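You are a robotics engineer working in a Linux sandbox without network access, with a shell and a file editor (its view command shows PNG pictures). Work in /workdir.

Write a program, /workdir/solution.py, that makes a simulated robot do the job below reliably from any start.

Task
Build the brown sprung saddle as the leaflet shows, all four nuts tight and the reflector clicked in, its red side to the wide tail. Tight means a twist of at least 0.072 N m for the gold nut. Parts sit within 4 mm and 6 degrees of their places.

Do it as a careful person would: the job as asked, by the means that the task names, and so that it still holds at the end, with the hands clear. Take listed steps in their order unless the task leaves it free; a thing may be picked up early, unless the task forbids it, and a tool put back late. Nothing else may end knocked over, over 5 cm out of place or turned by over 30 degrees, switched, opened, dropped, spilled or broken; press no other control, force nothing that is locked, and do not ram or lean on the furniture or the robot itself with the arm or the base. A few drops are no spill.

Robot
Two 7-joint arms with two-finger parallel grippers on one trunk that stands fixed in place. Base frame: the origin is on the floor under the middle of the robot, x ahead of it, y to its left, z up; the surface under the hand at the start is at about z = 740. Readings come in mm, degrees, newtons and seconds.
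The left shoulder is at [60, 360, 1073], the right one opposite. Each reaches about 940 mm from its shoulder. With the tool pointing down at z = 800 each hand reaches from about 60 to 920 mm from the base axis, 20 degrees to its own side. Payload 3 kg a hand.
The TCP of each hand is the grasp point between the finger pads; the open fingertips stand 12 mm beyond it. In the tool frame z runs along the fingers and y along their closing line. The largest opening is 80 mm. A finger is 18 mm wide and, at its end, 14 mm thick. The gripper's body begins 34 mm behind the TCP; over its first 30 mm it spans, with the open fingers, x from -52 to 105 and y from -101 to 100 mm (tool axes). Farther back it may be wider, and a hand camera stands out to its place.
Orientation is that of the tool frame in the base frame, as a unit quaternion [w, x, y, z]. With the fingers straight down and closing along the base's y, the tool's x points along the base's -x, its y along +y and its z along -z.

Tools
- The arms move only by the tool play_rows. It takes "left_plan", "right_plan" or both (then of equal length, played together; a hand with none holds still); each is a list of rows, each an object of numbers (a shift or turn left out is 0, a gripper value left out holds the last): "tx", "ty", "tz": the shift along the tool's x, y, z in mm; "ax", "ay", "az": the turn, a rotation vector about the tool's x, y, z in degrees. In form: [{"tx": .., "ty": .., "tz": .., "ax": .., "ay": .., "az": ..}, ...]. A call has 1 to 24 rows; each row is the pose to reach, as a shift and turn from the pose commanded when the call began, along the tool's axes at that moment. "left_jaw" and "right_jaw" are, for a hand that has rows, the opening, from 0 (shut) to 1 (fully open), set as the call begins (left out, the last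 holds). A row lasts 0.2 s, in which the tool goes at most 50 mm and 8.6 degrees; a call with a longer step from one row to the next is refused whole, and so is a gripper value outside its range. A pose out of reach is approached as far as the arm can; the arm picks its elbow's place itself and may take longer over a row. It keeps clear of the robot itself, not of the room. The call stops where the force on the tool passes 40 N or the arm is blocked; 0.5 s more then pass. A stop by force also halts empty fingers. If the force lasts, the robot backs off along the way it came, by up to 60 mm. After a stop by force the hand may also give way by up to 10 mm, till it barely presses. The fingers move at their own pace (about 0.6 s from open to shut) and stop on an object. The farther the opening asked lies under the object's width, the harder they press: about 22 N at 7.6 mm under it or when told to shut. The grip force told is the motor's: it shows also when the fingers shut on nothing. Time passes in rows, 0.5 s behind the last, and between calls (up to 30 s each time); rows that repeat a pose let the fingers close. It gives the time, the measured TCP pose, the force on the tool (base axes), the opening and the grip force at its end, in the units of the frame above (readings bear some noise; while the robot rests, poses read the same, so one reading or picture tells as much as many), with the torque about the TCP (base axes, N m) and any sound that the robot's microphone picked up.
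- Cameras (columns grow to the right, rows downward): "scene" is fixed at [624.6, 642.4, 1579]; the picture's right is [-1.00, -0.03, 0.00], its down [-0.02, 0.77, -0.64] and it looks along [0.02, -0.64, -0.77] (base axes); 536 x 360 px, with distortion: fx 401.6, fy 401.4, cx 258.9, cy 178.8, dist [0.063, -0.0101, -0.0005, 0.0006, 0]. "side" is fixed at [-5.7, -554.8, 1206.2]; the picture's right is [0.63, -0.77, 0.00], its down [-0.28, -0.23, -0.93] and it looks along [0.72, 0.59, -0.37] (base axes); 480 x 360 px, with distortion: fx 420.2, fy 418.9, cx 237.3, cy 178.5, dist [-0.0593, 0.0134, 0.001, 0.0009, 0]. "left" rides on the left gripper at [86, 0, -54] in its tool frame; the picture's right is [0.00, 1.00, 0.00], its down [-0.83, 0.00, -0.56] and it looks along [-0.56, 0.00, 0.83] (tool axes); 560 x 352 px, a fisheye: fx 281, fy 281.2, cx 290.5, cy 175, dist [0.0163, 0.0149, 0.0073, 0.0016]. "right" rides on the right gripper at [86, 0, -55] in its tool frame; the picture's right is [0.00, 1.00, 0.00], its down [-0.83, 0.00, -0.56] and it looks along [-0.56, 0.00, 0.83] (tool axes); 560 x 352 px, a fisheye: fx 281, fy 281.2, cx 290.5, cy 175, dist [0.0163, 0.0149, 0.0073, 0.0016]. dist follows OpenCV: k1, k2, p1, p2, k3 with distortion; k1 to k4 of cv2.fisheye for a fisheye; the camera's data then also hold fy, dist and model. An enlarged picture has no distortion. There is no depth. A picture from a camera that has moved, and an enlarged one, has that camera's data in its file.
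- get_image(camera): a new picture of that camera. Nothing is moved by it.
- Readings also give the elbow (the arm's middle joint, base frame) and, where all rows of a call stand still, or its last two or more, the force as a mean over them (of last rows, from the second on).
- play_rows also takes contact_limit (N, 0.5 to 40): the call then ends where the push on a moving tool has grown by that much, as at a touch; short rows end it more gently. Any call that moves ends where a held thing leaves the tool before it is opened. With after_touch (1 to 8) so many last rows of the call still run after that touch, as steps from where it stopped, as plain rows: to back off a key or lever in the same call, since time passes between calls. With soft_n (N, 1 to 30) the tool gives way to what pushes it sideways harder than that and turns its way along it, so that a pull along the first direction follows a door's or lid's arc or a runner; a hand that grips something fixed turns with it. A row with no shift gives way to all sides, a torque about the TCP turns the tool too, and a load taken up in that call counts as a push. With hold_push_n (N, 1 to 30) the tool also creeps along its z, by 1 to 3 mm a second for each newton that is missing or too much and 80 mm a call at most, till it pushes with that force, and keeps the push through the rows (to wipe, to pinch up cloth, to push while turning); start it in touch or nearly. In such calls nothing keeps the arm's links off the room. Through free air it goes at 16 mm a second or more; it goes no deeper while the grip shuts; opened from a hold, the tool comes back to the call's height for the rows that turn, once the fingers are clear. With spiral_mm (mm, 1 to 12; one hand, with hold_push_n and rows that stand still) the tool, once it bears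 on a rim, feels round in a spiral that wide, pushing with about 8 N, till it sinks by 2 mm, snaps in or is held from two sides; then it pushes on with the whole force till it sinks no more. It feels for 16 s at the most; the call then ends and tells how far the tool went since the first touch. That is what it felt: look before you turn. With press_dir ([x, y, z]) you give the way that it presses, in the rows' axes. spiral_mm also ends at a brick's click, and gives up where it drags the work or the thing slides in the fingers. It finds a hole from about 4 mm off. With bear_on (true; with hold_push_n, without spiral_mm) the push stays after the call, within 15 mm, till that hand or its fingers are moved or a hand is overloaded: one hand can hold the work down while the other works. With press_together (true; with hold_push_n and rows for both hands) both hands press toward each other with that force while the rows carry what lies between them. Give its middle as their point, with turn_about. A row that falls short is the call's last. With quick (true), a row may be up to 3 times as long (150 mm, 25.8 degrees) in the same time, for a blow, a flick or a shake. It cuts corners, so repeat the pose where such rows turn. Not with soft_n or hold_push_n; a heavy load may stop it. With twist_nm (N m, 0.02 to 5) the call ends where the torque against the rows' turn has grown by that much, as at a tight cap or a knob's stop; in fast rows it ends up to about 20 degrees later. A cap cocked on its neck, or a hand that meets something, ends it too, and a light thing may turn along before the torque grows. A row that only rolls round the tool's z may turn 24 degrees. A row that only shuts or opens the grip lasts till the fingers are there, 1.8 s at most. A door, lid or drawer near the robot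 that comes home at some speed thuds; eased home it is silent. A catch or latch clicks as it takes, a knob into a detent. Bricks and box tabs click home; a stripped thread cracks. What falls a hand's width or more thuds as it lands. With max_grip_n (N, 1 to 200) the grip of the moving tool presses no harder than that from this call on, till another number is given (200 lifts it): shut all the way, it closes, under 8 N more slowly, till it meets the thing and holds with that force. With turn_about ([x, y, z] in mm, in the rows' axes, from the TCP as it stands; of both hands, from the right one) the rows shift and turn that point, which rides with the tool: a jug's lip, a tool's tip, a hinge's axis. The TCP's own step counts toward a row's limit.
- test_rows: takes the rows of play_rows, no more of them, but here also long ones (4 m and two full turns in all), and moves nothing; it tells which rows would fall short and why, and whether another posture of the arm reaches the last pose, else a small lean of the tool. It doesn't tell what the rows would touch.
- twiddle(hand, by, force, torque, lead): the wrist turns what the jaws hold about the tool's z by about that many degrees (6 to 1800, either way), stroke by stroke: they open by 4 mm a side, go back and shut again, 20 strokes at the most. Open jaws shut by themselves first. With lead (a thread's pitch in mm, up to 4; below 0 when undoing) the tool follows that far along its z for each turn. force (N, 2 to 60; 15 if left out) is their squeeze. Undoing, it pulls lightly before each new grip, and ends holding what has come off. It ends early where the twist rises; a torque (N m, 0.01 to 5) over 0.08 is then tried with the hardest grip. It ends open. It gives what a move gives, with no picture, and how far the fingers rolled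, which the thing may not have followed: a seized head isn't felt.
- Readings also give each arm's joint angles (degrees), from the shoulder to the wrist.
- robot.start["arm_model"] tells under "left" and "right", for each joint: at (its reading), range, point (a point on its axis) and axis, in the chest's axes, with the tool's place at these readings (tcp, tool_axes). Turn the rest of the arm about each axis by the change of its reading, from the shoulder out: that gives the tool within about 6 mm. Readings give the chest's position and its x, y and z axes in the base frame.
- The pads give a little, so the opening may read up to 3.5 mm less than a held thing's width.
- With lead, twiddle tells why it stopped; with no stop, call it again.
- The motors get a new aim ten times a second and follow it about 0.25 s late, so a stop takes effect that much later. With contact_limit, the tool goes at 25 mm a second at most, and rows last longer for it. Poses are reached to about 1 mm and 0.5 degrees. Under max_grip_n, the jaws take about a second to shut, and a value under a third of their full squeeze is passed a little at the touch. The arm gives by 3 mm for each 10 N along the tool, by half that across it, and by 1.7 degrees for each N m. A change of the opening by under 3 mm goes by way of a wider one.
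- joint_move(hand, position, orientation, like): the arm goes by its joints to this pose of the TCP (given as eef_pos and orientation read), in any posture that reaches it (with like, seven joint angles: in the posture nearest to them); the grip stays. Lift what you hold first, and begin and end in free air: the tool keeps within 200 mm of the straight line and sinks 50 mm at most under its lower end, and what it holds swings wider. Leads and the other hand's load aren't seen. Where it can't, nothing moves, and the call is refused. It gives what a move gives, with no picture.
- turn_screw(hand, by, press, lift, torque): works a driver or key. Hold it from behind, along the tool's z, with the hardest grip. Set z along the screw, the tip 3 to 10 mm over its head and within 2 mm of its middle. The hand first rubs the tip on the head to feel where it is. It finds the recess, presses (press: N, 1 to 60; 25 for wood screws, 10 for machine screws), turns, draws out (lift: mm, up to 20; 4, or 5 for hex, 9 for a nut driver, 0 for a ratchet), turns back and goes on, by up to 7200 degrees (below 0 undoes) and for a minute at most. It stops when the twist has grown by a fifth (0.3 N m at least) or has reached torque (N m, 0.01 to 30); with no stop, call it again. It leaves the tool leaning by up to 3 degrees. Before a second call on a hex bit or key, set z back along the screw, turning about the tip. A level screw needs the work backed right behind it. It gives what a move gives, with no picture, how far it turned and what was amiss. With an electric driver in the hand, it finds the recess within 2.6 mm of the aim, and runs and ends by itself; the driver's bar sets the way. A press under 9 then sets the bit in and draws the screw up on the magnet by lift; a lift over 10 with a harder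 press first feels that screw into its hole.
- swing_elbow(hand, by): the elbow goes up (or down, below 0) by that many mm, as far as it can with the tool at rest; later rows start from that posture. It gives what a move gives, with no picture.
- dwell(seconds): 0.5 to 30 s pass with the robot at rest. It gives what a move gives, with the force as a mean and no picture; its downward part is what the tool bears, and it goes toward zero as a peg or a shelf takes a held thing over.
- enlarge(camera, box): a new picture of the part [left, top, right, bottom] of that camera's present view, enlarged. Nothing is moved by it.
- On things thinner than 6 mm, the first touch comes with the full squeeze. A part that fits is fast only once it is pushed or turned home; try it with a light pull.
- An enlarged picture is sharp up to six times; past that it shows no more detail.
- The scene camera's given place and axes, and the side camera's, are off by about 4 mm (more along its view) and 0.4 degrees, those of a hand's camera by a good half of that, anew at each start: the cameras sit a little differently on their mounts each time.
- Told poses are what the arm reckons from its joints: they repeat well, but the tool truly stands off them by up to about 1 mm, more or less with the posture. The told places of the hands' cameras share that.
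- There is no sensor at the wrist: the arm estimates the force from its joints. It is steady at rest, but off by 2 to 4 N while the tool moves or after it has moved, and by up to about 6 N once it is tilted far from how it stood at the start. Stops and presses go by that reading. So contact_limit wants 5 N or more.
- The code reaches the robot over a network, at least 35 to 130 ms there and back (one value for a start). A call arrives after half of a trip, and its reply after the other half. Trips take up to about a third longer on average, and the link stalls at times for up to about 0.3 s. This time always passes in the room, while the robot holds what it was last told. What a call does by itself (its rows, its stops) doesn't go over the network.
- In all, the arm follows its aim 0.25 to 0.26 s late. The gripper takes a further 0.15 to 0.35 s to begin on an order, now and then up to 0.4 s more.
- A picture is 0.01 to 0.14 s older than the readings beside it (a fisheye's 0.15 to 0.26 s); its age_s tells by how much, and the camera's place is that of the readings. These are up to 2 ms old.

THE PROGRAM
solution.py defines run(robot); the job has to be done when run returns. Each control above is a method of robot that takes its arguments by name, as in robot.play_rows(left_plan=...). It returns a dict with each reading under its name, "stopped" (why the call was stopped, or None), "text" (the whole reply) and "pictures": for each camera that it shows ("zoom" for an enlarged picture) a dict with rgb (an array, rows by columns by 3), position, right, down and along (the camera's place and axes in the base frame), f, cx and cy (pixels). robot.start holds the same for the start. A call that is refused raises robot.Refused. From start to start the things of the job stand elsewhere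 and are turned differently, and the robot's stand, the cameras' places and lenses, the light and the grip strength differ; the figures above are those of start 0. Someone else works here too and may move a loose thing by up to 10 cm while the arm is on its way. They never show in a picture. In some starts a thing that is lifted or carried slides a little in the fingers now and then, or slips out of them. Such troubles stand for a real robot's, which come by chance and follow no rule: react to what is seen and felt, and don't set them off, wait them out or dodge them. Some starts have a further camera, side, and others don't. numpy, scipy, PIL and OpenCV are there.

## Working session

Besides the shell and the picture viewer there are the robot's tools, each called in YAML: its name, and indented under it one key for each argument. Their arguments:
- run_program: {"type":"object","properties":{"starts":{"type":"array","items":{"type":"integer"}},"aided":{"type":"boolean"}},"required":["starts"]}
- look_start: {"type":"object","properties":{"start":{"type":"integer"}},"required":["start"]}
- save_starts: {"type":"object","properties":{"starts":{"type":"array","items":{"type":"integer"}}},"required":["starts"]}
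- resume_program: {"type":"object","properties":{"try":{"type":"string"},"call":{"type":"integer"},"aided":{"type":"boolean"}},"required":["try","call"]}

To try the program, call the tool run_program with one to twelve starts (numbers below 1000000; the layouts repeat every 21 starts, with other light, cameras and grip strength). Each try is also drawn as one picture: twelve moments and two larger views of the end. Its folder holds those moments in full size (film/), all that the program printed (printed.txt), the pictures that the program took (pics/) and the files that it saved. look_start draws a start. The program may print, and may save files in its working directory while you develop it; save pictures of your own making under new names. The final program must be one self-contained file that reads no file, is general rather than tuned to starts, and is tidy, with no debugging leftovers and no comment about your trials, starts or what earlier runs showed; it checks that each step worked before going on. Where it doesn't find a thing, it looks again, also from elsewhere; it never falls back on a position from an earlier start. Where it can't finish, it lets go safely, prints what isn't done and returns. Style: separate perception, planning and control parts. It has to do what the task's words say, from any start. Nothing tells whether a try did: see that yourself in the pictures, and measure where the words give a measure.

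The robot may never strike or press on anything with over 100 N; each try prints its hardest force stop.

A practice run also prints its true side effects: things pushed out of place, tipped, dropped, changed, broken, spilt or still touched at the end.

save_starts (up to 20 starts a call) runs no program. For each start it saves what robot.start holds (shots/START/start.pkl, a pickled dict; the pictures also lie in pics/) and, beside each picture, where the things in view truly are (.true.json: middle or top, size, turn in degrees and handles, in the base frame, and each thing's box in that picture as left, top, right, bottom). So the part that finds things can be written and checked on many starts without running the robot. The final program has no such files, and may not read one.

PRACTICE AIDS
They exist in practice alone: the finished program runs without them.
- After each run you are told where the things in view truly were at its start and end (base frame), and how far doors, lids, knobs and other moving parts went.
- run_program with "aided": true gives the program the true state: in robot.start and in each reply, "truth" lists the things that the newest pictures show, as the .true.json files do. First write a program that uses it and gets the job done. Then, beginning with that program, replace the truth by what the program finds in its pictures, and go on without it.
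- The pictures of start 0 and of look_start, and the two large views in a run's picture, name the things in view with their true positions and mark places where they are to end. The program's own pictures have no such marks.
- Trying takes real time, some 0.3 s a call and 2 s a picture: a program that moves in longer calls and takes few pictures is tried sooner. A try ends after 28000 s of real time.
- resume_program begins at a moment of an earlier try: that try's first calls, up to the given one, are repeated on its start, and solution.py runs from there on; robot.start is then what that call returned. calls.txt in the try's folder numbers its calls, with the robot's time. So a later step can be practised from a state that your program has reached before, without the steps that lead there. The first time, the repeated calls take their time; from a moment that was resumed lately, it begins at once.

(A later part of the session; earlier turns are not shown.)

```bash
cd /workdir && cat src/20_view.py src/24_scene.py
```

```text
# ======================================================================================================================
# Perception
# ======================================================================================================================

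class Lens:
    """A camera at one place: maps between points and pixels."""

    def __init__(self, frame, picture):
        self.frame = frame  # its axes are right, down and along
        self.eye = frame[:3, 3]
        self.f = np.array([picture["f"], picture.get("fy", picture["f"])])
        self.centre = np.array([picture["cx"], picture["cy"]]) - 0.5
        self.model, self.dist = picture.get("model"), picture.get("dist")
        self.size = np.array(picture["rgb"].shape[1::-1])

    def pixels(self, points):
        local = (np.atleast_2d(points) - self.eye) @ self.frame[:3, :3]
        k = self.dist
        if self.model == "fisheye":
            r = np.maximum(np.hypot(local[:, 0], local[:, 1]), 1e-9)
            a = np.arctan2(r, local[:, 2])
            flat = local[:, :2] * (a * np.polyval([k[3], k[2], k[1], k[0], 1], a * a) / r)[:, None]
        else:
            flat = local[:, :2] / np.maximum(local[:, 2:], 1e-3)
            if self.model is not None:
                r2 = np.minimum((flat ** 2).sum(1, keepdims=True), 2.0)
                flat = flat * (1 + k[0] * r2 + k[1] * r2 ** 2)
        return flat * self.f + self.centre

    def covers(self, pixels, margin=2):
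        return ((pixels >= margin) & (pixels <= self.size - 1 - margin)).all(-1)


class View(Lens):
    """A picture with its camera, and with the shapes that are known to stand in the way."""

    def __init__(self, frame, picture, screens=()):
        super().__init__(frame, picture)
        self.picture, self.rgb, self.screens = picture, picture["rgb"], list(screens)
        self._blurred = {}

    def moved(self, T):
        """The same view, told in another frame."""
        view = View(T @ self.frame, self.picture, [(shape, T @ at) for shape, at in self.screens])
        view._blurred = self._blurred
        return view

    def sees(self, points, screens=()):
        seen = self.covers(self.pixels(points))
        for shape, at in self.screens + list(screens):
            back = inverse(at)
            seen[seen] = ~shape.hides(carry(back, points[seen]), carry(back, self.eye))
        return seen

    def sample(self, pixels, blur):
        """The colours at a two-dimensional array of pixels."""
        blur = round(2 ** (round(2 * np.log2(blur)) / 2), 2)
        if blur not in self._blurred:
            self._blurred[blur] = cv2.GaussianBlur(self.rgb.astype(np.float32), (0, 0), blur)
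        return cv2.remap(self._blurred[blur], pixels.astype(np.float32), None, cv2.INTER_LINEAR,
                         borderMode=cv2.BORDER_REPLICATE)


def yellowness(rgb):
    warm = np.minimum(rgb[..., 0], rgb[..., 1])
    return (warm - rgb[..., 2]) / (warm + rgb[..., 2] + 20.0)


def redness(rgb):
    cool = np.maximum(rgb[..., 1], rgb[..., 2])
    return (rgb[..., 0] - cool) / (rgb[..., 0] + cool + 20.0)


class EdgeScan:
    """The edges that one view shows along short lines across a shape's contour."""

    HALF = 20  # samples to each side

    def __init__(self, shape, at, view, reach, screens):
        points, tangents, normals, kinds = shape.contour(carry(inverse(at), view.eye))
        points, tangents, normals = carry(at, points), tangents @ at[:3, :3].T, normals @ at[:3, :3].T
        seen = view.sees(points, screens) if len(points) else np.zeros(0, bool)
        points, tangents, normals, kinds = points[seen], tangents[seen], normals[seen], kinds[seen]
        self.count = len(points)
        if not self.count:
            return
        self.pixels = pixels = view.pixels(points)
        run = unit(view.pixels(points + 0.1 * tangents) - pixels)
        out = (view.pixels(points + 0.1 * normals) - pixels) / 0.1
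        across = run[:, ::-1] * [1, -1]
        scale = (across * out).sum(1)
        self.across = across = across * np.sign(scale)[:, None]
        self.scale = np.maximum(np.abs(scale), 1e-3)
        self.step = max(reach * np.median(self.scale) / self.HALF, 0.6)
        self.slopes = np.c_[normals, np.radians(np.cross(points - at[:3, 3], normals))]  # mm outward per mm or degree
        self.strength, self.offset = self._edges(view, pixels, run, across, kinds, shape.spacing)

    def _edges(self, view, pixels, run, across, kinds, spacing):
        """For each sample of each line: how clear an edge peaks there, and its exact offset in mm."""
        steps = np.arange(-self.HALF - 2, self.HALF + 3)
        lines = pixels[:, None] + across[:, None] * (steps * self.step)[:, None]
        blur = max(0.7 * self.step, 0.8)
        aside = run[:, None] * np.clip(0.35 * spacing * np.median(self.scale), 1.0, 4.0)
        strips = [view.sample(lines + k * aside, blur) for k in (-1, 0, 1)]
        rgb = sum(strips) / 3
        gain = 1.25 * np.hypot(blur, 1.0) / self.step

        def rise(values):
            return (values[:, 2:] - values[:, :-2]) * gain

        light = rise(np.log(rgb + 15))
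        askew = np.abs(np.log((strips[2] + 15) / (strips[0] + 15))[:, 1:-1]).mean(2)
        askew *= gain * self.step / np.linalg.norm(aside[0, 0])
        contrast = np.choose(kinds[:, None], [np.sqrt((light ** 2).mean(2)) / 0.07, -rise(yellowness(rgb)) / 0.12,
                                              light.mean(2) / 0.12, -rise(redness(rgb)) / 0.12, -light.mean(2) / 0.07])
        before, here, after = contrast[:, :-2], contrast[:, 1:-1], contrast[:, 2:]
        peak = (here > before) & (here >= after) & (here > 0) & view.covers(lines[:, 2:-2], 0)
        straight = np.where(kinds[:, None] == ANY, 1 / (1 + (askew[:, 1:-1] / (0.07 * np.abs(here) + 1e-6)) ** 4), 1)
        strength = peak * straight * here ** 2 / (1 + here ** 2) * (0.8 + 0.2 * np.minimum(here / 8, 1))
        fine = np.where(peak, 0.5 * (before - after) / np.minimum(before - 2 * here + after, -1e-9), 0)
        return strength, (steps[2:-2] + fine) * self.step / self.scale[:, None]

    def reward(self):
        """For each sample of each line, how much better than by chance an edge would lie there."""
        spread = np.zeros_like(self.strength)
        for k in range(-3, 4):
            spread = np.maximum(spread, np.roll(np.pad(self.strength, ((0, 0), (3, 3))), k, 1)[:, 3:-3] * np.exp(-k * k / 4))
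        return np.pad(spread - spread.mean(1, keepdims=True), ((0, 0), (1, 1)))

    def nearest(self, expected, tolerance):
        """For each line, the offset of the likeliest edge near the expected one, and its weight."""
        width = np.maximum(tolerance, 0.8 / self.scale)[:, None]
        weights = self.strength * np.exp(-0.5 * ((self.offset - expected[:, None]) / width) ** 2)
        best, rows = weights.argmax(1), np.arange(self.count)
        return self.offset[rows, best], weights[rows, best]


class Fit:
    """A pose found for a shape, with the share of its contour that the pictures bear out."""

    def __init__(self, at, weights=np.zeros(1), normals=np.zeros((1, 3))):
        self.at, self.weights, self.normals = at, weights, normals
        self.support = float(weights.mean())

    def support_facing(self, way):
        """The same share for the edges that face most nearly along a way; a few edges count for little."""
        facing_ = np.abs(self.normals @ way) > 0.7 * np.abs(self.normals @ way).max()
        return self.weights[facing_].sum() / (facing_.sum() + 12)


def nudged(at, delta):
    return pose(at[:3, 3] + delta[:3], pose(turn=delta[3:])[:3, :3] @ at[:3, :3])


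def search_shift(scans, freedom, drift):
    """The shift and turn, within about its freedom, that lays the contours best on the scans' edges."""
    random = np.random.default_rng(0)
    reward = np.vstack([scan.reward() for scan in scans]).astype(np.float32)
    slopes = np.vstack([scan.slopes * (scan.scale / scan.step)[:, None] for scan in scans]).astype(np.float32)
    chosen = random.permutation(len(reward))[:400]
    reward, slopes = reward[chosen], slopes[chosen]
    rows = np.arange(len(reward)) * reward.shape[1]
    kept, noise = np.zeros((1, 6)), random.standard_normal((1500, 6)) * freedom
    for _ in range(7):
        tries = np.vstack([kept, kept[random.integers(len(kept), size=len(noise))] + noise])
        index = np.clip(np.rint(tries.astype(np.float32) @ slopes.T) + EdgeScan.HALF + 1, 0, reward.shape[1] - 1)
        gain = reward.ravel()[index.astype(np.int32) + rows].mean(1) - drift(tries)
        kept = tries[np.argsort(-gain)[:25]]
        noise = random.standard_normal((500, 6)) * np.abs(noise).mean(0) * 0.7
    return kept[0]


def fit_shape(shape, guess, views, freedom, reach, screens=(), tolerance=0.25):
    """Lays a shape on the edges of the views.

    freedom gives how far the guess may be off, along and about the base axes; reach is how far its contour may be off.
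    """
    freedom = np.maximum(np.asarray(freedom, float), 1e-4)
    at, first_reach = guess, reach

    def scanned(width):
        return [scan for scan in (EdgeScan(shape, at, view, width, screens) for view in views) if scan.count]

    def strayed():
        return np.r_[at[:3, 3] - guess[:3, 3], rotvec(at @ inverse(guess))]

    while reach > 5 * tolerance:
        scans, so_far = scanned(reach), strayed()
        if not scans:
            return Fit(guess)
        at = nudged(at, search_shift(scans, freedom * (reach / first_reach) ** 0.7,
                                     lambda tries: 0.003 * (((tries + so_far) / freedom) ** 2).sum(1)))
        reach /= 2.2
    for width in (2.5 * tolerance, 1.5 * tolerance, tolerance):
        scans = scanned(6 * tolerance)
        if not scans:
            return Fit(guess)
        slopes, so_far, delta = np.vstack([scan.slopes for scan in scans]), strayed(), np.zeros(6)
        for _ in range(4):
            offsets, weights = np.hstack([scan.nearest(scan.slopes @ delta, width) for scan in scans])
            weighted = slopes * weights[:, None] / (3 * tolerance) ** 2
            delta = np.linalg.solve(weighted.T @ slopes + np.diag(freedom ** -2.0),
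                                    weighted.T @ offsets - so_far / freedom ** 2)
        at = nudged(at, delta)
    return Fit(at, weights, slopes[:, :3])


def disc(radius):
    return cv2.getStructuringElement(cv2.MORPH_ELLIPSE, (2 * radius + 1, 2 * radius + 1))


class Relief:
    """A height map with a cell for each square millimetre."""

    def __init__(self, corner, heights):
        self.corner, self.heights = np.round(corner[:2]), heights.astype(np.float32)
        self._grown = {0: self.heights}

    def with_things(self, things):
        relief = Relief(self.corner, self.heights)
        for shape, at in things:
            for planes, corners in shape.bodies:
                relief._paint_body(planes @ inverse(at), carry(at, corners))
            for centre, radius in zip(carry(at, shape.wires[:, :3]), shape.wires[:, 6]):
                cells, x, y = relief._patch(centre - radius, centre + radius)
                inside = radius ** 2 - (x - centre[0]) ** 2 - (y - centre[1]) ** 2
                np.maximum(cells, centre[2] + np.sqrt(np.abs(inside)), out=cells, where=inside > 0)
        return relief

    def _patch(self, low, high):
        i0, j0 = np.clip(np.ceil(low[:2] - self.corner).astype(int), 0, self.heights.shape)
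        i1, j1 = np.clip(np.floor(high[:2] - self.corner).astype(int) + 1, 0, self.heights.shape)
        return self.heights[i0:i1, j0:j1], self.corner[0] + np.arange(i0, i1)[:, None], self.corner[1] + np.arange(j0, j1)

    def _paint_body(self, planes, corners):
        cells, x, y = self._patch(corners.min(0), corners.max(0))
        top, bottom = np.full(cells.shape, np.inf), np.full(cells.shape, -np.inf)
        for a, b, c, d in planes:
            z = -(a * x + b * y + d) / (c if abs(c) > 1e-4 else 1e-4)
            top, bottom = (np.minimum(top, z), bottom) if c >= -1e-4 else (top, np.maximum(bottom, z))
        np.maximum(cells, top, out=cells, where=top >= bottom, casting="unsafe")

    def under(self, points, within=0):
        """The greatest height within a distance of each point."""
        if within not in self._grown:
            kernel = disc(within) if within < 12 else np.ones((2 * within - 3,) * 2, np.uint8)
            self._grown[within] = cv2.dilate(self.heights, kernel)
        i, j = (np.clip(np.rint(points[..., k] - self.corner[k]), 0, self.heights.shape[k] - 1).astype(np.int32)
                for k in (0, 1))
        return self._grown[within][i, j]


class Part:
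    """A part at a pose, with how well the pictures bear that out."""

    def __init__(self, kind, at, support=1.0):
        self.kind, self.at, self.support = kind, at, support
        self.close = False  # whether it has been seen from close by


class Scene:
    """What is known of the work place."""

    def __init__(self, saddle, leaflet):
        self.board, self.saddle, self.leaflet = saddle, saddle, leaflet
        self.loose = []  # parts in the base frame
        self.fitted = []  # parts in the saddle's frame
        self.decoys = []  # what seemed to be parts from afar, but not from close by
        table = Relief(saddle[:2, 3] - (400, 600), np.full((900, 1200), saddle[2, 3] + TABLE))
        self.ground = table.with_things([(Shape(5).body(BOARD_SLAB), saddle), (SHELL, saddle)])
        self.fixtures = self.ground.with_things([(WORK_BOARD, saddle)])

    def furniture(self):
        return [(WORK_BOARD, self.board), (SHELL, self.saddle)] + [(LEAFLET, self.leaflet)] * (self.leaflet is not None)

    def is_credible(self, part):
        """Whether a loose part is borne out nearly as well as the best ones of its kind, as many as there can be."""
        best = sorted((other.support for other in self.loose if other.kind is part.kind), reverse=True)[:self.missing(part.kind)]
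        return bool(best) and part.support >= 0.75 * best[-1]

    def parts(self, *without):
        return ([(part.kind.bulk, part.at) for part in self.loose if part not in without and self.is_credible(part)]
                + [(part.kind.bulk, self.saddle @ part.at) for part in self.fitted if part not in without])

    def relief(self, *without):
        return self.fixtures.with_things(self.furniture()[2:] + [(STUDS_SHAPE, self.saddle)] + self.parts(*without))

    def relief_for(self, seat):
        """The relief for setting a part on a seat: a cap's own spring is no wider than the cap, and so not in the way."""
        return self.relief(*(part for part in self.fitted if isinstance(part.kind, Spring) and distance(part.at, seat) < 25))

    def screens(self, *without):
        """What may stand between a camera and a part."""
        return self.furniture()[1:] + self.parts(*without)

    def on(self, kind, seat):
        """The part of this kind that has been put on a seat, or None."""
        return next((part for part in self.fitted if part.kind is kind and distance(part.at, seat) < 15), None)

    def at_place_of(self, part):
        """The loose parts that cannot be where they are thought to be if this one is where it is."""
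        return [old for old in self.loose if distance(old.at, part.at) < 0.6 * (old.kind.radius + part.kind.radius)
                and RAIL not in {old.kind} ^ {part.kind}]

    def take_in(self, found):
        """Notes parts that have just been seen, in place of what was thought to lie there."""
        for part in found:
            there = self.at_place_of(part)
            if part.close or not any(old.close and old.support > part.support for old in there):
                part.close |= any(old.close and old.kind is part.kind and old.support > old.kind.sure for old in there)
                self.loose = [old for old in self.loose if old not in there] + [part]

    def fallen(self, part):
        """A guess at where a part has gone that fell from its pose."""
        return Part(part.kind, pose((*part.at[:2, 3], self.ground.under(part.at[:3, 3]))) @ part.kind.rests[0], 0.0)

    def has_too_many(self, kind):
        return sum(part.kind is kind for part in self.loose) > self.missing(kind)

    def missing(self, kind):
        """How many of a kind are not on the saddle yet."""
        return len(kind.seats) - sum(part.kind is kind for part in self.fitted)
```

```bash
cd /workdir && cat src/26_find.py
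```

```text
class Chart:
    """The views laid over a piece of the ground: how yellow, dark, shiny and red each place looks."""

    HEIGHT, CELL = 14.0, 2

    def __init__(self, views, ground, centre, half, screens):
        self.corner = np.round(centre[:2] - half)
        points = np.zeros((4 * int(half[0] / 2), 4 * int(half[1] / 2), 3))
        points[..., :2] = np.moveaxis(np.indices(points.shape[:2]), 0, -1) + self.corner
        points[..., 2] = ground.under(points) + self.HEIGHT
        self.points, coarse = points[1::self.CELL, 1::self.CELL], points[2::4, 2::4]
        sums, self.weight = dict.fromkeys((YELLOW, DARK, SHINY, RED), 0), np.zeros(self.points.shape[:2], np.float32)
        for view in views:
            seen = view.sees(coarse.reshape(-1, 3), screens).reshape(coarse.shape[:2]).astype(np.uint8)
            steep = unit(view.eye - coarse)[..., 2] ** 6 * view.f[0] / np.linalg.norm(view.eye - coarse, axis=-1)
            weight = cv2.resize(cv2.erode(seen, disc(1)) * steep, self.weight.shape[::-1], interpolation=cv2.INTER_NEAREST)
            pixels = cv2.resize(view.pixels(self.points.reshape(-1, 3)).reshape(*weight.shape, 2), points.shape[1::-1])
            blur = max(0.5, 0.4 * view.f[0] / (view.eye[2] - points[0, 0, 2]))
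            self.weight += weight
            for look, amount in self._looks(view.sample(pixels, blur)).items():
                sums[look] = sums[look] + weight * amount
        self.looks = {look: (total / np.maximum(self.weight, 1e-6)).astype(np.float32) for look, total in sums.items()}

    def _looks(self, rgb):
        def shrunk(values):
            return cv2.resize(values, self.weight.shape[::-1], interpolation=cv2.INTER_AREA)

        light = np.log(rgb[..., 1] + 15)
        yellow = shrunk(np.clip((yellowness(rgb) - 0.26) / 0.15, 0, 1))
        dark = np.clip((cv2.morphologyEx(shrunk(light), cv2.MORPH_BLACKHAT, disc(13)) - 0.3) / 0.35, 0, 1)
        dark = np.maximum(dark * np.clip((0.2 - shrunk(yellowness(rgb))) / 0.08, 0, 1),
                          shrunk(np.clip((redness(rgb) - 0.35) / 0.1, 0, 1)))  # the reflector's red face goes with its body
        tinted = np.clip((np.abs(rgb[..., 0] - rgb[..., 2]) / (rgb[..., 0] + rgb[..., 2] + 20) - 0.15) / 0.1, 0, 1)
        ridges = np.clip(cv2.morphologyEx(light, cv2.MORPH_TOPHAT, disc(3)) / 0.3 - 0.2, 0, 1)
        shine = cv2.dilate(shrunk(ridges), disc(1)) * (1 - cv2.dilate(shrunk(tinted), disc(1)))
        red = shrunk(np.clip((redness(rgb) - 0.12) / 0.1, 0, 1)) * (1 - yellow)
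        return {YELLOW: yellow, DARK: dark, SHINY: shine, RED: red}

    def erase(self, things, margin, looks=(YELLOW, DARK, SHINY)):
        """Wipes out what the things themselves put on the chart."""
        blank = Relief(self.corner, np.zeros(np.array(self.weight.shape) * self.CELL))
        covered = blank.with_things(things).under(self.points, margin) > 0
        for look in looks:
            self.looks[look][covered] = 0

    def peaks(self, look, stencils, apart, least, most):
        """The best matches of the stencils: the place of each, and its score for every stencil."""
        scores = np.array([cv2.filter2D(self.looks[look], -1, s, borderType=cv2.BORDER_REPLICATE) for s in stencils])
        best, found = scores.max(0) * (self.weight > 0), []
        while len(found) < most and best.max() > least:
            i, j = np.unravel_index(best.argmax(), best.shape)
            found.append((self.points[i, j] - self.HEIGHT * UP, scores[:, i, j]))
            cv2.circle(best, (int(j), int(i)), int(apart / self.CELL), 0, -1)
        return found


def stencil(inside, band, weight=1):
    """A filter that gives the mean over the cells inside, less the weighted mean over a band round them."""
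    inside = inside.astype(np.uint8)
    around = cv2.dilate(inside, disc(band + 1)) - cv2.dilate(inside, disc(1))
    return (inside / inside.sum() - weight * around / around.sum()).astype(np.float32)


def top_view(shape, at):
    """Which cells of a chart the shape covers when it stands at the chart's middle."""
    half = 2 * int(0.5 * np.linalg.norm(shape.corners(), axis=1).max() + 8)
    return Relief(np.full(2, -half), np.full((2 * half + 1,) * 2, -99.0)).with_things([(shape, at)]).heights[::2, ::2] > -99


@functools.lru_cache(maxsize=None)
def lies_of(kind):
    """The ways in which a kind may lie, as (number of its rest, pose, stencil)."""
    lies = [(k, spin(turn) @ rest) for k, rest in enumerate(kind.rests)
            for turn in range(0, 360, 15 if not kind.turns else 30 if abs(rest[2, 2]) < 0.5 else 360)]
    return [(k, lie, stencil(top_view(kind.bulk, lie), 3, 2 if kind.look == YELLOW else 1)) for k, lie in lies]


def best_views(views, point, screens, most=3):
    """The views that show a point best, from different places."""
    probes = point + np.vstack([ring(12, 10, 6), 15 * UP])
    worth = [view.sees(probes, screens).mean() ** 2 * view.f[0] / np.linalg.norm(view.eye - point) for view in views]
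    chosen = []
    for k in np.argsort(worth)[::-1]:
        if worth[k] > 0.1 * max(worth) and all(np.linalg.norm(views[k].eye - other.eye) > 15 for other in chosen):
            chosen.append(views[k])
    return chosen[:most]


def fit_part(kind, guess, views, screens, shift, tilt, turn):
    """Fits a part that may be off the guess by about so many mm and degrees."""
    shift = np.broadcast_to(shift, 3)
    reach = 2.4 * max(shift.max(), np.radians(max(tilt, 0 if kind.turns else turn)) * kind.radius / 2)
    fit = fit_shape(kind.shape, guess, views, [*shift, tilt, tilt, turn], reach, screens)
    return Part(kind, fit.at, kind.support(fit))


def refit(part, views, screens, move=np.eye(4)):
    return fit_part(part.kind, part.at @ move, views, screens, 2.5, part.kind.wobble / 2, part.kind.whirl / 2)


def polished(part, views, screens):
    """The best fit near a part's pose."""
    for _ in range(2):
        part = max([part] + [refit(part, views, screens, echo) for echo in part.kind.echoes], key=lambda fit: fit.support)
    return facing(part, views, screens)


def facing(part, views, screens=()):
    """The part, turned round if it is the reflector and the views show its red side on the other face."""
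    votes = 0
    for view, side in itertools.product(views if part.kind is REFLECTOR else (), (-1, 1)):
        points = carry(part.at, block((5.5 * side,), (-16, -8, 0, 8, 16), (0, 6, 12)))
        points = points[view.sees(points, screens)]
        if len(points) and side * part.at[:3, 0] @ unit(view.eye - points[0]) > 0.15:
            votes -= side * np.sign(redness(view.sample(view.pixels(points)[None], 1)) - 0.2).sum()
    return part if votes >= 0 else Part(part.kind, part.at @ spin(180), part.support)


def is_seated(part, seat):
    askew = angle(part.at[:3, 2], seat[:3, 2]) if part.kind.turns else twist_between(part.at, seat)
    return part.support > part.kind.doubtful and distance(part.at, seat) < 3.5 and askew < 5


def guesses(kind, place, scores, eye):
    """The poses worth trying for a kind whose stencils scored so at a place that was charted from this eye."""
    lies, found, sight = lies_of(kind), [], (eye - place) / (eye - place)[2] - UP
    for rest in range(len(kind.rests)):
        ranked = sorted((k for k, lie in enumerate(lies) if lie[0] == rest), key=lambda k: -scores[k])
        if scores[ranked[0]] > kind.runner_up * scores.max():
            found += [lies[ranked[0]][1] @ variant for variant in kind.variants(rest)]
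    return [shifted(lie, place + sight * (lie[2, 3] - Chart.HEIGHT)) for lie in found]


def identify(kinds, place, scores, views, screens):
    """The part among the kinds that best explains the views of a place."""
    tries = [fit_part(kind, guess, views, screens, (4, 4, 5), kind.wobble, kind.whirl)
             for kind, score in zip(kinds, scores) for guess in guesses(kind, place, score, views[0].eye)]
    tries.sort(key=lambda part: -part.support)
    return max((refit(part, views, screens) for part in tries[:3]), key=lambda part: part.support)


def spot_parts(scene, views, centre, half, hunches=(), decoys=()):
    """The loose parts that the views show within a rectangle; a hunch stands unless a better part is found in its place."""
    built = [(part.kind.bulk, scene.saddle @ part.at) for part in scene.fitted]
    screens = scene.furniture()[1:] + built
    chart = Chart(views, scene.ground, centre, np.asarray(half), screens + [(WORK_BOARD, scene.board), (STUDS_SHAPE, scene.saddle)])
    chart.erase(built, 6)
    chart.erase([(Shape(6).wire(RIM.wires[:, :3], 12), scene.saddle), (STUDS_SHAPE, scene.saddle)], 2, (DARK, SHINY))
    chart.erase([(JIG_POSTS, scene.board)], 5, [DARK])
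    for decoy in decoys:
        chart.erase([(decoy.kind.bulk, decoy.at)], 6, [decoy.kind.look])
    found = []
    for group in ([LARGE_CAP, SMALL_CAP], [RAIL], [WIDE_SPRING, SLIM_SPRING], [NUT], [REFLECTOR]):
        kinds = [kind for kind in group if scene.missing(kind)]
        if not kinds:
            continue
        stencils = [[lie[2] for lie in lies_of(kind)] for kind in kinds]
        most = sum(scene.missing(kind) for kind in kinds) + kinds[0].false_peaks
        for place, scores in chart.peaks(kinds[0].look, sum(stencils, []), 1.8 * kinds[0].radius, kinds[0].faintest, most):
            near = best_views(views, place, screens)
            if not near:
                continue
            place[2] = (place[2] + scene.fixtures.under(place, 4)) / 2 if kinds != [NUT] else scene.fixtures.under(place, 8)
            part = identify(kinds, place, np.split(scores, len(kinds)), near, screens + [(p.kind.bulk, p.at) for p in found])
            part.score = scores.max()
            if part.support > part.kind.doubtful and all(distance(part.at, other.at) > 14 for other in found):
                found.append(part)
                chart.erase([(part.kind.bulk, part.at)], 9)
    for hunch in hunches:
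        rivals = [part for part in found if distance(part.at, hunch.at) < 14]
        if hunch.support > max([hunch.kind.doubtful] + [part.support for part in rivals]):
            found = [part for part in found if part not in rivals] + [hunch]
    return [facing(part, views, screens) for part in found]


def find_saddle(views, table):
    """The saddle's pose by its brown rim, or None."""
    ground = Relief(np.array([200, -500]), np.full((900, 1000), table - TABLE - 6))
    chart = Chart(views, ground, np.array([650, 0]), np.array([400, 450]), ())
    turns = [spin(turn) for turn in range(0, 360, 15)]
    rim = Shape(6).wire(RIM.wires[:, :3], 10)
    fits = []
    for place, scores in chart.peaks(RED, [stencil(top_view(rim, turn), 5) for turn in turns], 60, 0.1, 2):
        for flip in (spin(0), spin(180)):
            guess = pose([*place[:2], table - TABLE]) @ turns[scores.argmax()] @ flip
            fits.append(fit_shape(RIM, guess, views, [10, 10, 4, 0.3, 0.3, 8], 30, tolerance=2))
    best = max(fits, key=lambda fit: fit.support, default=None)
    return pose((*best.at[:2, 3], table - TABLE)) @ spin(heading(best.at[:3, 0])) if best and best.support > 0.2 else None


def find_leaflet(views, board):
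    """The leaflet's pose, searched for beyond the saddle, or None."""
    starts = itertools.product((200, 260, 320), (-120, -40, 40, 120), (-12, 12))
    fits = [fit_shape(LEAFLET, board @ pose((x, y, TABLE), (0, 0, turn)), views, [25, 30, 2, 0.3, 0.3, 7], 60,
                      [(SHELL, board)], 2) for x, y, turn in starts]
    best = max(fits, key=lambda fit: fit.support)
    return best.at if best.support > 0.3 else None


def find_mount(views):
    """The camera's true pose on the hand, from views of the open fingers told in the tool's frame."""
    fit = fit_shape(pads_shape(WIDEST), pose(MOUNT[:3, 3]), views, [2.5, 2.5, 2.5, 0.2, 0.2, 0.2], 8, tolerance=0.12)
    return Fit(pose(MOUNT[:3, 3]) @ inverse(fit.at) @ MOUNT, fit.weights)


def near_or_far(fitted, guess, others):
    """The narrow fit about a guess, unless a wide one about any of the other guesses turns out clearly better."""
    near = fitted(guess, False)
    wide = sorted((fitted(other, True) for other in others), key=lambda fit: -fit.support)
    far = max((fitted(fit.at, False) for fit in wide[:2]), key=lambda fit: fit.support)
    return far if far.support > 1.15 * near.support else near


def fit_saddle(scene, views, play=4):
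    """The saddle's pose by its studs and socket; it may have shifted in its jig by a few times the play since it was seen."""
    screens = [(SHELL, scene.saddle), *scene.parts()]

    def fitted(guess, wide):
        shift, rise, turn = (play, play / 2.5, 0.7 * play) if wide else (1.5, 0.7, 0.5)
        return fit_shape(STUDS_SHAPE, guess, views, [shift, shift, rise, 0.05, 0.05, turn], 2.5 * shift, screens)

    last = shifted(scene.saddle, (scene.board - scene.saddle)[2, 3] * UP)
    moves = np.vstack([np.zeros(3), ring(play, 0, 4), ring(2.2 * play, 0, 8)])
    return near_or_far(fitted, last, [shifted(last, move) for move in moves])


def fit_held(held, views):
    """The pose of the part in the fingers, where it may have slid or swivelled, from views told in the tool's frame."""
    def fitted(guess, wide):
        freedom = [4, 0.6, 4, 3, 6, 3] if wide else [1.5, 0.3, 1.5, 0.7, 2, 0.7]
        return fit_shape(held.kind.shape.before_dark, guess, views, freedom, 2.5 * freedom[0])

    moves = [pose((x, 0, z)) for x in both_ways(7) for z in (0, 7, 14)] + [pose((0, 0, z)) for z in (-7, 20)]
    moves += [pose((0, 0, z), (0, swivel, 0)) for z in (0, 10) for swivel in (-14, 14)]
    fit = near_or_far(fitted, held.at, [move @ held.at for move in moves])
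    return facing(Part(held.kind, fit.at, fit.support), views)


def fit_placed(kind, guess, views, screens, rises=(0,)):
    """A part that has been left at a pose on the saddle, or so much higher; the saddle may have shifted under it."""
    def fitted(at, wide):
        return fit_part(kind, at, views, screens, *(((4, 4, 3), 5, 10) if wide else ((1.5, 1.5, 1), 1, 4)))

    return near_or_far(fitted, guess, [shifted(guess, rise * UP) for rise in rises])
```

```bash
cd /workdir && cat src/30_plan.py
```

```text
# ======================================================================================================================
# Planning
# ======================================================================================================================

GAPE = 12.0  # how much wider than a part the fingers open round it
CRUISE = 12.0  # the room that a travelling hand keeps under itself
NUT_GAPE, FIRST_STROKE = 22.0, 120  # the opening with which the fingers turn back round a nut; the stroke that starts it
NEVER = 1e3  # the cost of what cannot be done


def raised(T, by):
    return shifted(T, by * UP)


def screwed(degrees):
    """How a nut moves when it is turned clockwise."""
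    return pose((0, 0, -PITCH * degrees / 360), (0, 0, -degrees))


def gripped(reading, width, excess=0.5):
    """Whether the fingers read as they do when shut on something of that width."""
    return -3.5 < reading - width < excess


class Reach:
    """Which tool poses suit one arm."""

    LONGEST, HAND, OFFSET, TURN = 716.0, 206.8, 88.0, 145.0

    def __init__(self, shoulder):
        self.shoulder = shoulder
        self.side = np.sign(shoulder[1])
        self.parking = pose(shoulder + (340, 90 * self.side, 40)) @ DOWN
        self.other_parking = self.parking[:2, 3] * (1, -1)

    def wrist(self, tools):
        axes = tools[..., :3, 2]
        tops = tools[..., :3, 3] - self.HAND * axes
        inward = self.shoulder - tops
        return tops + self.OFFSET * unit(inward - axes * (inward * axes).sum(-1, keepdims=True))

    def stretch(self, tools):
        return np.linalg.norm(self.wrist(tools) - self.shoulder, axis=-1)

    def turn(self, tools):
        """The tool's turn about the vertical: the middle of the wrist's range there, and how far it is from that."""
        A, out = tools @ DOWN, self.wrist(tools) - self.shoulder
        middle = np.degrees(np.arctan2(out[..., 1], out[..., 0])) - 45 * self.side
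        return middle, wrapped(np.degrees(np.arctan2(A[..., 1, 0] - A[..., 0, 1], A[..., 0, 0] + A[..., 1, 1])) - middle)

    def strain(self, tools):
        stretch, turn = self.stretch(tools), np.abs(self.turn(tools)[1])
        cost = (np.maximum(stretch - 685, 0) / 15) ** 2 + 2 * np.maximum(stretch - 711, 0) + (np.maximum(turn - 100, 0) / 35) ** 2
        cost += (np.maximum(340 - stretch, 0) / 25) ** 2
        cost += np.maximum(270 - np.linalg.norm(tools[..., :2, 3] - self.other_parking, axis=-1), 0) / 25
        return np.where((stretch > self.LONGEST) | (turn > self.TURN), NEVER, cost)

    def effort(self, start, tools):
        """The cost of turning the hand from the start to each pose."""
        return np.abs(sum(self.turn(tools)) - sum(self.turn(start))) / 120

    def pulled_in(self, tool, longest=LONGEST):
        """The pose, moved toward the shoulder as far as it takes to reach it."""
        for _ in range(3):
            inward = unit((self.shoulder - self.wrist(tool)) * (1, 1, 0))
            tool = shifted(tool, inward * max(0.0, self.stretch(tool) - longest))
        return tool

    def path(self, start, goal, step, turn_step=8.0):
        """Poses along a straight line, turning the way that keeps the wrist within its range."""
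        turns = [sum(self.turn(T)) for T in (start, goal)]
        leans = [rotvec(T @ DOWN @ spin(-turn)) for T, turn in zip((start, goal), turns)]
        swept = np.hypot(turns[1] - turns[0], np.linalg.norm(leans[1] - leans[0]))
        count = max(1, int(np.ceil(max(distance(start, goal) / step, swept / turn_step))))
        while True:
            poses = [pose(start[:3, 3] + s * (goal - start)[:3, 3], leans[0] + s * (leans[1] - leans[0]))
                     @ spin(turns[0] + s * (turns[1] - turns[0])) @ DOWN for s in np.linspace(0, 1, count + 1)]
            if all(twist_between(a, b) < turn_step + 0.3 for a, b in zip(poses, poses[1:])):
                return poses[1:]
            count += 1


def skin(corners, spacing):
    """Points over the faces of a six-sided body, given as two rectangles of four corners."""
    grid = np.reshape(corners, (2, 2, 2, 3))
    for axis in range(3):
        count = int(np.ceil(np.linalg.norm(np.diff(grid, axis=axis), axis=-1).max() / spacing)) + 1
        grid = np.linspace(grid.take(0, axis), grid.take(1, axis), count, axis=axis)
    outer = np.ones(grid.shape[:3], bool)
    outer[1:-1, 1:-1, 1:-1] = False
    return grid[outer]


@functools.lru_cache(maxsize=None)
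def hand_points(inner, outer):
    """Points on the pads, and on the rest of the hand, for fingers that sweep between two openings."""
    pad, shank = finger_blocks(inner, outer)
    pad, shank = skin(pad, 4.5), skin(shank, 9)
    return (np.vstack([pad, pad * (1, -1, 1)]),
            np.vstack([shank, shank * (1, -1, 1)] + [skin(body, 12) for body in PALM]))


def gap_under(tools, points, relief, within):
    placed = np.float32(points) @ np.float32(tools[:, :3, :3]).swapaxes(1, 2) + np.float32(tools[:, None, :3, 3])
    return (placed[..., 2] - relief.under(placed, within)).min(1)


def headroom(reach, tools, relief, inner, outer, berth=0, held=None):
    """How far each tool pose could sink before the hand, what it holds or the forearm came too near anything."""
    tools = np.reshape(tools, (-1, 4, 4))
    pads, rest = hand_points(round(inner), round(outer))
    gaps = [gap_under(tools, pads, relief, 2 + berth) - 1, gap_under(tools, rest, relief, 5 + berth) - 3]
    if held is not None:
        gaps.append(gap_under(tools, carry(held.at, held.kind.bulk.corners()), relief, 5 + berth) - 2)
    wrists, underside = reach.wrist(tools), np.vstack([-UP, ring(0.75, -0.66, 6)])
    balls = [(tools[:, :3, 3] - back * tools[:, :3, 2], radius) for back, radius in ((150, 62), (reach.HAND, 58))]
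    balls += [(wrists + length * unit(reach.shoulder - wrists), 58) for length in (0, 70, 140, 210)]
    for centres, radius in balls:
        points = centres[:, None] + radius * underside
        gaps.append((points[..., 2] - relief.under(points, 20)).min(1))
    return np.min(gaps, axis=0)


def lacking(arm, tools, relief):
    """How much higher each pose has to be for the arm to travel there."""
    return CRUISE - headroom(arm.reach, tools, relief, arm.width if arm.held else 0, WIDEST, 4, arm.held)


def aloft(arm, tool, relief, at_least=0.0):
    """The lowest pose over this one that the arm may travel to."""
    return raised(tool, max(at_least, lacking(arm, tool, relief)[0] + 0.5))


def plan_route(arm, goal, relief):
    """The corners of a free way to the goal: up as far as needed, across and down."""
    poses = np.array([arm.aim] + arm.reach.path(arm.aim, goal, 8, 4))
    lacks = lacking(arm, poses, relief)
    if lacks.max() < 2:
        return [goal]
    level = (poses[:, 2, 3] + lacks).max() + 8
    corners = [arm.reach.pulled_in(raised(T, level - T[2, 3])) for T in (arm.aim, goal) if T[2, 3] < level]
    return corners + [goal]


def distaste(tools, shunned):
    """The cost of each tool pose for being like those that have come to nothing."""
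    costs = np.zeros(len(tools))
    for failed in shunned:
        alike = np.einsum("nij,ij->n", tools[:, :3, :3], failed[:3, :3]) > 2.8
        costs += 5 * (alike & (np.linalg.norm(tools[:, :3, 3] - failed[:3, 3], axis=1) < 25))
    return costs


def pose_costs(arm, tools, widths, relief, shunned=(), steepest=0.22):
    """The cost of standing at each tool pose round a part of that width, with room to open the fingers."""
    widths = np.broadcast_to(widths, len(tools))
    costs = arm.reach.strain(tools) + arm.reach.effort(arm.aim, tools) + distaste(tools, shunned)
    costs += NEVER * ((tools[:, 2, 2] > -0.6) | (np.abs(tools[:, 2, 1]) > steepest)) + 12 * np.abs(tools[:, 2, 1])
    for width in np.unique(widths):
        left = np.flatnonzero((costs < NEVER) & (widths == width))
        for berth, cost in ((-2, NEVER), (0, 15), (2, 2.2), (4, 0.7)):
            if len(left):
                tight = headroom(arm.reach, tools[left], relief, width + 2, width + GAPE, berth) < 0
                costs[left[tight]] += cost
                left = left[~tight]
    return costs


def setting_costs(arm, kind, place, relief):
    """For each grip of a kind, the cost of setting the part down at a place with it, or of taking it up there."""
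    costs = pose_costs(arm, place @ kind.grips, kind.widths, relief)
    return np.tile(costs.reshape(kind.turns, -1).min(0), kind.turns) if kind.turns else costs


class Pick:
    """A way to pick a part up, for its seat or else for a spare place on the board."""

    def __init__(self, arm, at, tool, grip, width, cost, spare):
        self.arm, self.at, self.tool, self.grip, self.width, self.cost, self.spare = arm, at, tool, grip, width, cost, spare
        self.excess = twist_between(tool, at @ grip) / 4  # how much wider the part is to fingers that come at it askew
        self.opening = width + self.excess + GAPE


def spare_places(scene, kind, relief, most=4):
    """Poses in which a part of this kind can rest on free places of the board, the roomiest first."""
    level = scene.board[2, 3] + BOARD
    room = cv2.distanceTransform((np.abs(relief.heights - level) < 3).astype(np.uint8), cv2.DIST_L2, 3)
    places = []
    for _ in range(most):
        i, j = np.unravel_index(room.argmax(), room.shape)
        if room[i, j] > kind.radius + 12:
            places += [pose([*(relief.corner + (i, j)), level]) @ spin(turn) @ kind.rests[rest] for rest in kind.stands
                       for turn in range(0, 360, 360 if kind.turns and rest == 0 else 30)]
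        cv2.circle(room, (int(j), int(i)), 90, 0, -1)
    return places


def takings(arms, part, relief, shunned, skews):
    """The arm, the part's pose, the tool's poses and their costs, for each way of going for a part."""
    kind, found = part.kind, []
    for arm, at, skew in itertools.product(arms, kind.aliases(part.at), skews):
        tools = at @ kind.grips @ pose((0, 0, 6), skew) @ pose((0, 0, -6))
        costs = pose_costs(arm, tools, kind.widths + np.linalg.norm(skew) / 4, relief, shunned, kind.steepest)
        if costs.min() < NEVER:
            found.append((arm, at, tools, costs + kind.costs + 1.5 * arm.parked + np.linalg.norm(skew) / 4))
    return found


def plan_pick(arms, scene, part, seat, shunned):
    """The cheapest way to pick the part up so that it can go on to its seat, at once or after a new grip; or None."""
    kind, relief, round_seat = part.kind, scene.relief(part), scene.relief_for(seat)
    ways = takings(arms, part, relief, shunned, [(0, 0, 0)])
    if min((costs.min() for *_, costs in ways), default=NEVER) > 6:
        ways += takings(arms, part, relief, shunned, kind.skews)
    if not ways:
        return None

    def cheapest(onward, spare):
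        picks = [Pick(arm, at, tools[k], kind.grips[k], kind.widths[k], total[k], spare) for arm, at, tools, costs in ways
                 for total in [costs + onward[arm]] for k in [total.argmin()]]
        return min(picks, key=lambda pick: pick.cost)

    seating = {arm: setting_costs(arm, kind, scene.saddle @ seat, round_seat) + kind.costs for arm in arms}
    best = cheapest(seating, None)
    for spare in spare_places(scene, kind, relief) if best.cost > 9 else ():
        there = {arm: setting_costs(arm, kind, spare, relief) for arm in arms}
        second = min((there[arm] + kind.costs + seating[arm]).min() for arm in arms)
        if second < NEVER or distance(spare, part.at) > 60:
            best = min(best, cheapest({arm: there[arm] + min(second, 40) + 3 for arm in arms}, spare), key=lambda pick: pick.cost)
    return best if best.cost < NEVER else None


class Drag:
    """A way to slide a part along with one fingertip, which is either hooked into its bore or stands behind it."""

    def __init__(self, arm, opening, hooked, tool, shift, cost):
        self.arm, self.opening, self.hooked, self.tool, self.shift, self.cost = arm, opening, hooked, tool, shift, cost


def slides(arms, part, relief):
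    """For each way in which a part can slide to where it can be gripped, the best shift and its cost."""
    place, corners = part.at[:3, 3], carry(part.at, part.kind.bulk.corners())
    ceiling = np.maximum(corners[:, 2], relief.under(corners, 2)) + 3
    for way in ring(1, 0, 12):
        ends = []
        for length in range(5, 121, 5):
            if (relief.under(corners + length * way) > ceiling).any():
                break
            if length % 30 == 0:
                fall = min(0.0, relief.under(place + length * way, 7) - relief.under(place, 7))
                there = Part(part.kind, shifted(part.at, length * way + fall * UP))
                ends += [(length * way, costs.min() + length / 40) for *_, costs in takings(arms, there, relief, (), [(0, 0, 0)])]
        if ends:
            yield min(ends, key=lambda end: end[1])


def fingertip_poses(part, way, opening, hooked, choices):
    """Tool poses with the lowest corner of a pad in the part's bore or behind the part.

    Each choice gives the tool's turn, lean and roll, and how far behind the part and how high its corner is to be.
    """
    tools, corners = np.tile(pose(), (len(choices), 1, 1)), part.kind.bulk.corners()
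    tools[:, :3, :3] = Rotation.from_euler("ZYX", choices[:, :3], degrees=True).as_matrix() @ DOWN[:3, :3]
    tips = np.c_[-np.sign(choices[:, 1:3]) * (9, opening / 2 + 14), np.full(len(choices), FINGERTIP)]
    if hooked:
        places = carry(part.at, (0, 0, corners[:, 2].max() - 2)) + way
    else:
        corners = corners @ part.at[:3, :3].T
        heights = np.minimum(corners[:, 2].min() + choices[:, 4], corners[:, 2].max() - 5)
        places = part.at[:3, 3] + np.outer((corners @ way).min() - choices[:, 3], way) + np.outer(heights, UP)
    tools[:, :3, 3] = places - np.einsum("nij,nj->ni", tools[:, :3, :3], tips)
    return tools


def best_fingertip_poses(reach, part, way, opening, hooked, relief):
    """The roomiest poses from which a fingertip can take a part along a way, and their costs."""
    random, low, high = np.random.default_rng(0), np.array([-180, -45, -40, 3, 2]), np.array([180, 45, 40, 12, 14])
    choices = random.uniform(low, high, (20000, 5))
    for spread in (6, 3, 0):
        tools = fingertip_poses(part, way, opening, hooked, choices)
        slope = np.abs(tools[:, 2, :2]).min(1)  # a corner that sinks into the bore holds there if its steep side goes first
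        holds = (tools[:, :3, 2] @ way < -0.25) & (slope > 0.15) if hooked else True
        kept = np.flatnonzero((reach.strain(tools) < NEVER) & holds)[:1000]
        if not len(kept):
            return tools[:0], np.zeros(0)
        rooms = np.array([headroom(reach, tools[kept], relief, opening, opening, berth) for berth in (-2, 2)])
        costs = (reach.strain(tools[kept]) / 3 - 2 * np.minimum(rooms[0], 2) - np.clip(rooms[1], -12, 0) / 4
                 - 15 * hooked * np.minimum(slope[kept], 0.4))
        best = np.argsort(costs)[:30]
        parents = choices[kept[best]]
        choices = np.vstack([parents, np.clip(np.tile(parents, (15, 1)) + random.normal(0, spread, (15 * len(best), 5)), low, high)])
    best = best[rooms[0, best] > -2]
    return tools[kept[best]], costs[best]


def plan_drag(arms, scene, part, shunned):
    """The best way to slide a part that no hand can grip to a place where one can, or toward it; or None."""
    relief, shares, drags = scene.relief(part), np.linspace(0, 1, 7), []
    starts = {False: scene.relief()} | ({True: relief} if part.kind.turns and part.at[2, 2] > 0.8 else {})
    ends = sorted(slides(arms, part, relief), key=lambda end: end[1])[:5]
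    for (shift, last), arm, opening, hooked in itertools.product(ends, arms, (0, WIDEST), starts):
        tools, costs = best_fingertip_poses(arm.reach, part, unit(shift), opening, hooked, starts[hooked])
        if len(tools):
            way = np.array([shifted(tools, share * shift) for share in shares])
            free = headroom(arm.reach, way, relief, opening, opening, -2).reshape(way.shape[:2]) > -2
            got = shares[np.cumprod(free & (arm.reach.strain(way) < NEVER), axis=0).sum(0) - 1]
            costs = costs + last + distaste(tools, shunned) + 20 * (1 - got)
            drags += [Drag(arm, opening, hooked, tool, share * shift, cost) for tool, share, cost in zip(tools, got, costs)
                      if np.linalg.norm(share * shift) > 14]
    return min(drags, key=lambda drag: drag.cost, default=None)


def plan_setting(arm, place, relief, any_turn, sweep=0):
    """The turn of the held part, about its axis, with which to set it down at a place; or None.

    With a sweep, the hand is to have room for turning the part on by so many degrees.
    """
    turns = np.arange(0, 360, 10) if any_turn else np.zeros(1)
    tools = np.array([place @ spin(turn) @ inverse(arm.held.at) for turn in turns])
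    each = np.minimum(pose_costs(arm, tools, arm.width + 1, relief), pose_costs(arm, raised(tools, 3), arm.width - 1, relief) + 8)
    costs = each + sum(np.minimum(np.roll(each, k), 3) / 2 for k in range(1, sweep // 10 + 1))
    return spin(turns[costs.argmin()]) if costs.min() < NEVER else None


def seating_pose(held, planned, place):
    """The tool's pose that puts the held part at a place; a round part keeps the turn that the planned pose gives it."""
    if held.kind.turns:
        now = planned @ held.at
        place = pose(place[:3, 3], (swing(now[:3, 2], place[:3, 2]) @ now)[:3, :3])
    return place @ inverse(held.at)


def hidden_share(eyes, points, relief):
    """For each eye, the share of the points that the relief hides from it."""
    rays = points + (eyes[:, None] - points) * np.linspace(0.08, 0.9, 40)[:, None, None, None]
    return (relief.under(rays) > rays[..., 2]).any(0).mean(1)


def plan_vantage(arm, target, radius, relief, shunned=()):
    """Two poses side by side from which the hand's camera sees the target well, and their cost."""
    sideways = np.cross(unit((target - arm.reach.shoulder) * (1, 1, 0)), UP)
    options = list(itertools.product(range(0, 360, 20), (0, 15, 30), (105, 140, 180, 230), (-45, 0, 45)))
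    pairs = np.array([[pose(target, lean * sideways) @ spin(turn) @ DOWN @ pose((0, aside + half, -depth))
                       for half in (-50, 50)] for turn, lean, depth, aside in options])
    costs = np.array([lean / 12 + depth / 50 + abs(aside) / 60 for _, lean, depth, aside in options])
    probes = target + np.vstack([ring(radius, 0, 6), 0 * UP])
    for tools in pairs.swapaxes(0, 1):
        costs += arm.reach.strain(tools) / 2 + arm.reach.effort(arm.aim, tools) / 2 + NEVER * (lacking(arm, tools, relief) > 0)
        costs += 6 * hidden_share((tools @ MOUNT)[:, :3, 3], probes, relief)
        for used in shunned:
            costs += 2 * (np.linalg.norm((tools @ MOUNT)[:, :3, 3] - (used @ MOUNT)[:3, 3], axis=1) < 70)
    return sorted(pairs[costs.argmin()], key=lambda tool: distance(tool, arm.aim)), costs.min()


def plan_sighting(arm, scene, tool, least_rise, targets):
    """Two poses, over a tool pose and to both sides of it, from which the hand's camera has a clear view of some places."""
    relief, marks, options = scene.relief(), np.vstack([target + ring(12, 0, 8) for target in targets]), []
    screens, ahead = scene.screens(), unit(np.cross(tool[:3, 1], UP))
    for along_, extra in itertools.product(both_ways(25), (0, 20, 45)):
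        sides = [shifted(tool, along_ * ahead + aside * tool[:3, 1]) for aside in (-25, 25)]
        rise = max(least_rise, lacking(arm, sides + [tool], relief).max() + 0.5) + extra
        sides = [arm.reach.pulled_in(raised(side, rise)) for side in sides]
        cost = (abs(along_) + extra) / 100
        for side in sides:
            view = View(side @ MOUNT, arm.camera, arm.screens(side))
            slope = unit(view.eye - marks.mean(0))[2]
            cost += 1.5 * (1 - view.sees(marks, screens).mean()) + 3 * max(0.0, 0.45 - slope) + arm.reach.strain(side) / 50
        options.append((cost, sides))
    return sorted(min(options, key=lambda option: option[0])[1], key=lambda side: distance(side, arm.aim))


class Strokes:
    """A run of equal strokes that turn a nut clockwise, each from the same grip."""

    def __init__(self, arm, grip, sweep, upright, cost):
        self.arm, self.grip, self.sweep, self.upright, self.cost = arm, grip, sweep, upright, cost
        self.total = sweep if sweep % 60 else min(720, 6 * sweep)  # a short stroke leaves the flats elsewhere


def plan_strokes(arms, scene, nut, shunned):
    """The best strokes for a nut on its stud, with room for it to come down meanwhile; or None."""
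    turns, options, relief = np.arange(0, -360, -5), [], scene.relief(nut)
    descent = np.clip(nut.at[2, 3] - NUT_SEAT, 0, 2 * PITCH)
    for arm, lean, (height, shallow) in itertools.product(arms, both_ways(7, 14, 21), ((-1.5, 0), (0, 1.2))):
        grips_ = np.array([grip_pose(turn, lean, height) for turn in turns])
        tools = scene.saddle @ nut.at @ grips_
        costs = arm.reach.strain(tools) + distaste(tools, shunned)
        costs += NEVER * (headroom(arm.reach, tools, relief, 14, NUT_GAPE) < descent)
        for first, sweep in itertools.product(range(0, len(turns), 12), (30, 60, 120, 180)):
            worst = np.roll(costs, -first)[:sweep // 5 + 1].max()
            cost = worst + 240 / sweep + 4 * (sweep < 60) + shallow + abs(lean) / 5 + 2 * arm.parked + arm.reach.effort(arm.aim, tools[first]) / 3
            options.append(Strokes(arm, grips_[first], sweep, lean == 0, cost))
    best = min(options, key=lambda strokes: strokes.cost)
    return best if best.cost < NEVER else None


def survey_poses(reach, board, round_):
    """Poses from which one arm looks over its half of the work place; each round looks from elsewhere."""
    rounds = [[(-190, 230, 210, 0), (-60, 250, 210, 0), (70, 210, 210, 0)],
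              [(120, 70, 230, 80), (110, 300, 200, 80), (-110, 320, 200, 80), (-120, 40, 230, 80)],
              [(-230, 60, 250, 0), (-150, 400, 230, 0), (60, 400, 230, 0), (130, 60, 260, 0)]]
    return [reach.pulled_in(board @ pose((x, reach.side * y, z), (0, 0, -reach.side * turn)) @ DOWN, 700)
            for x, y, z, turn in rounds[round_ % len(rounds)]]
```

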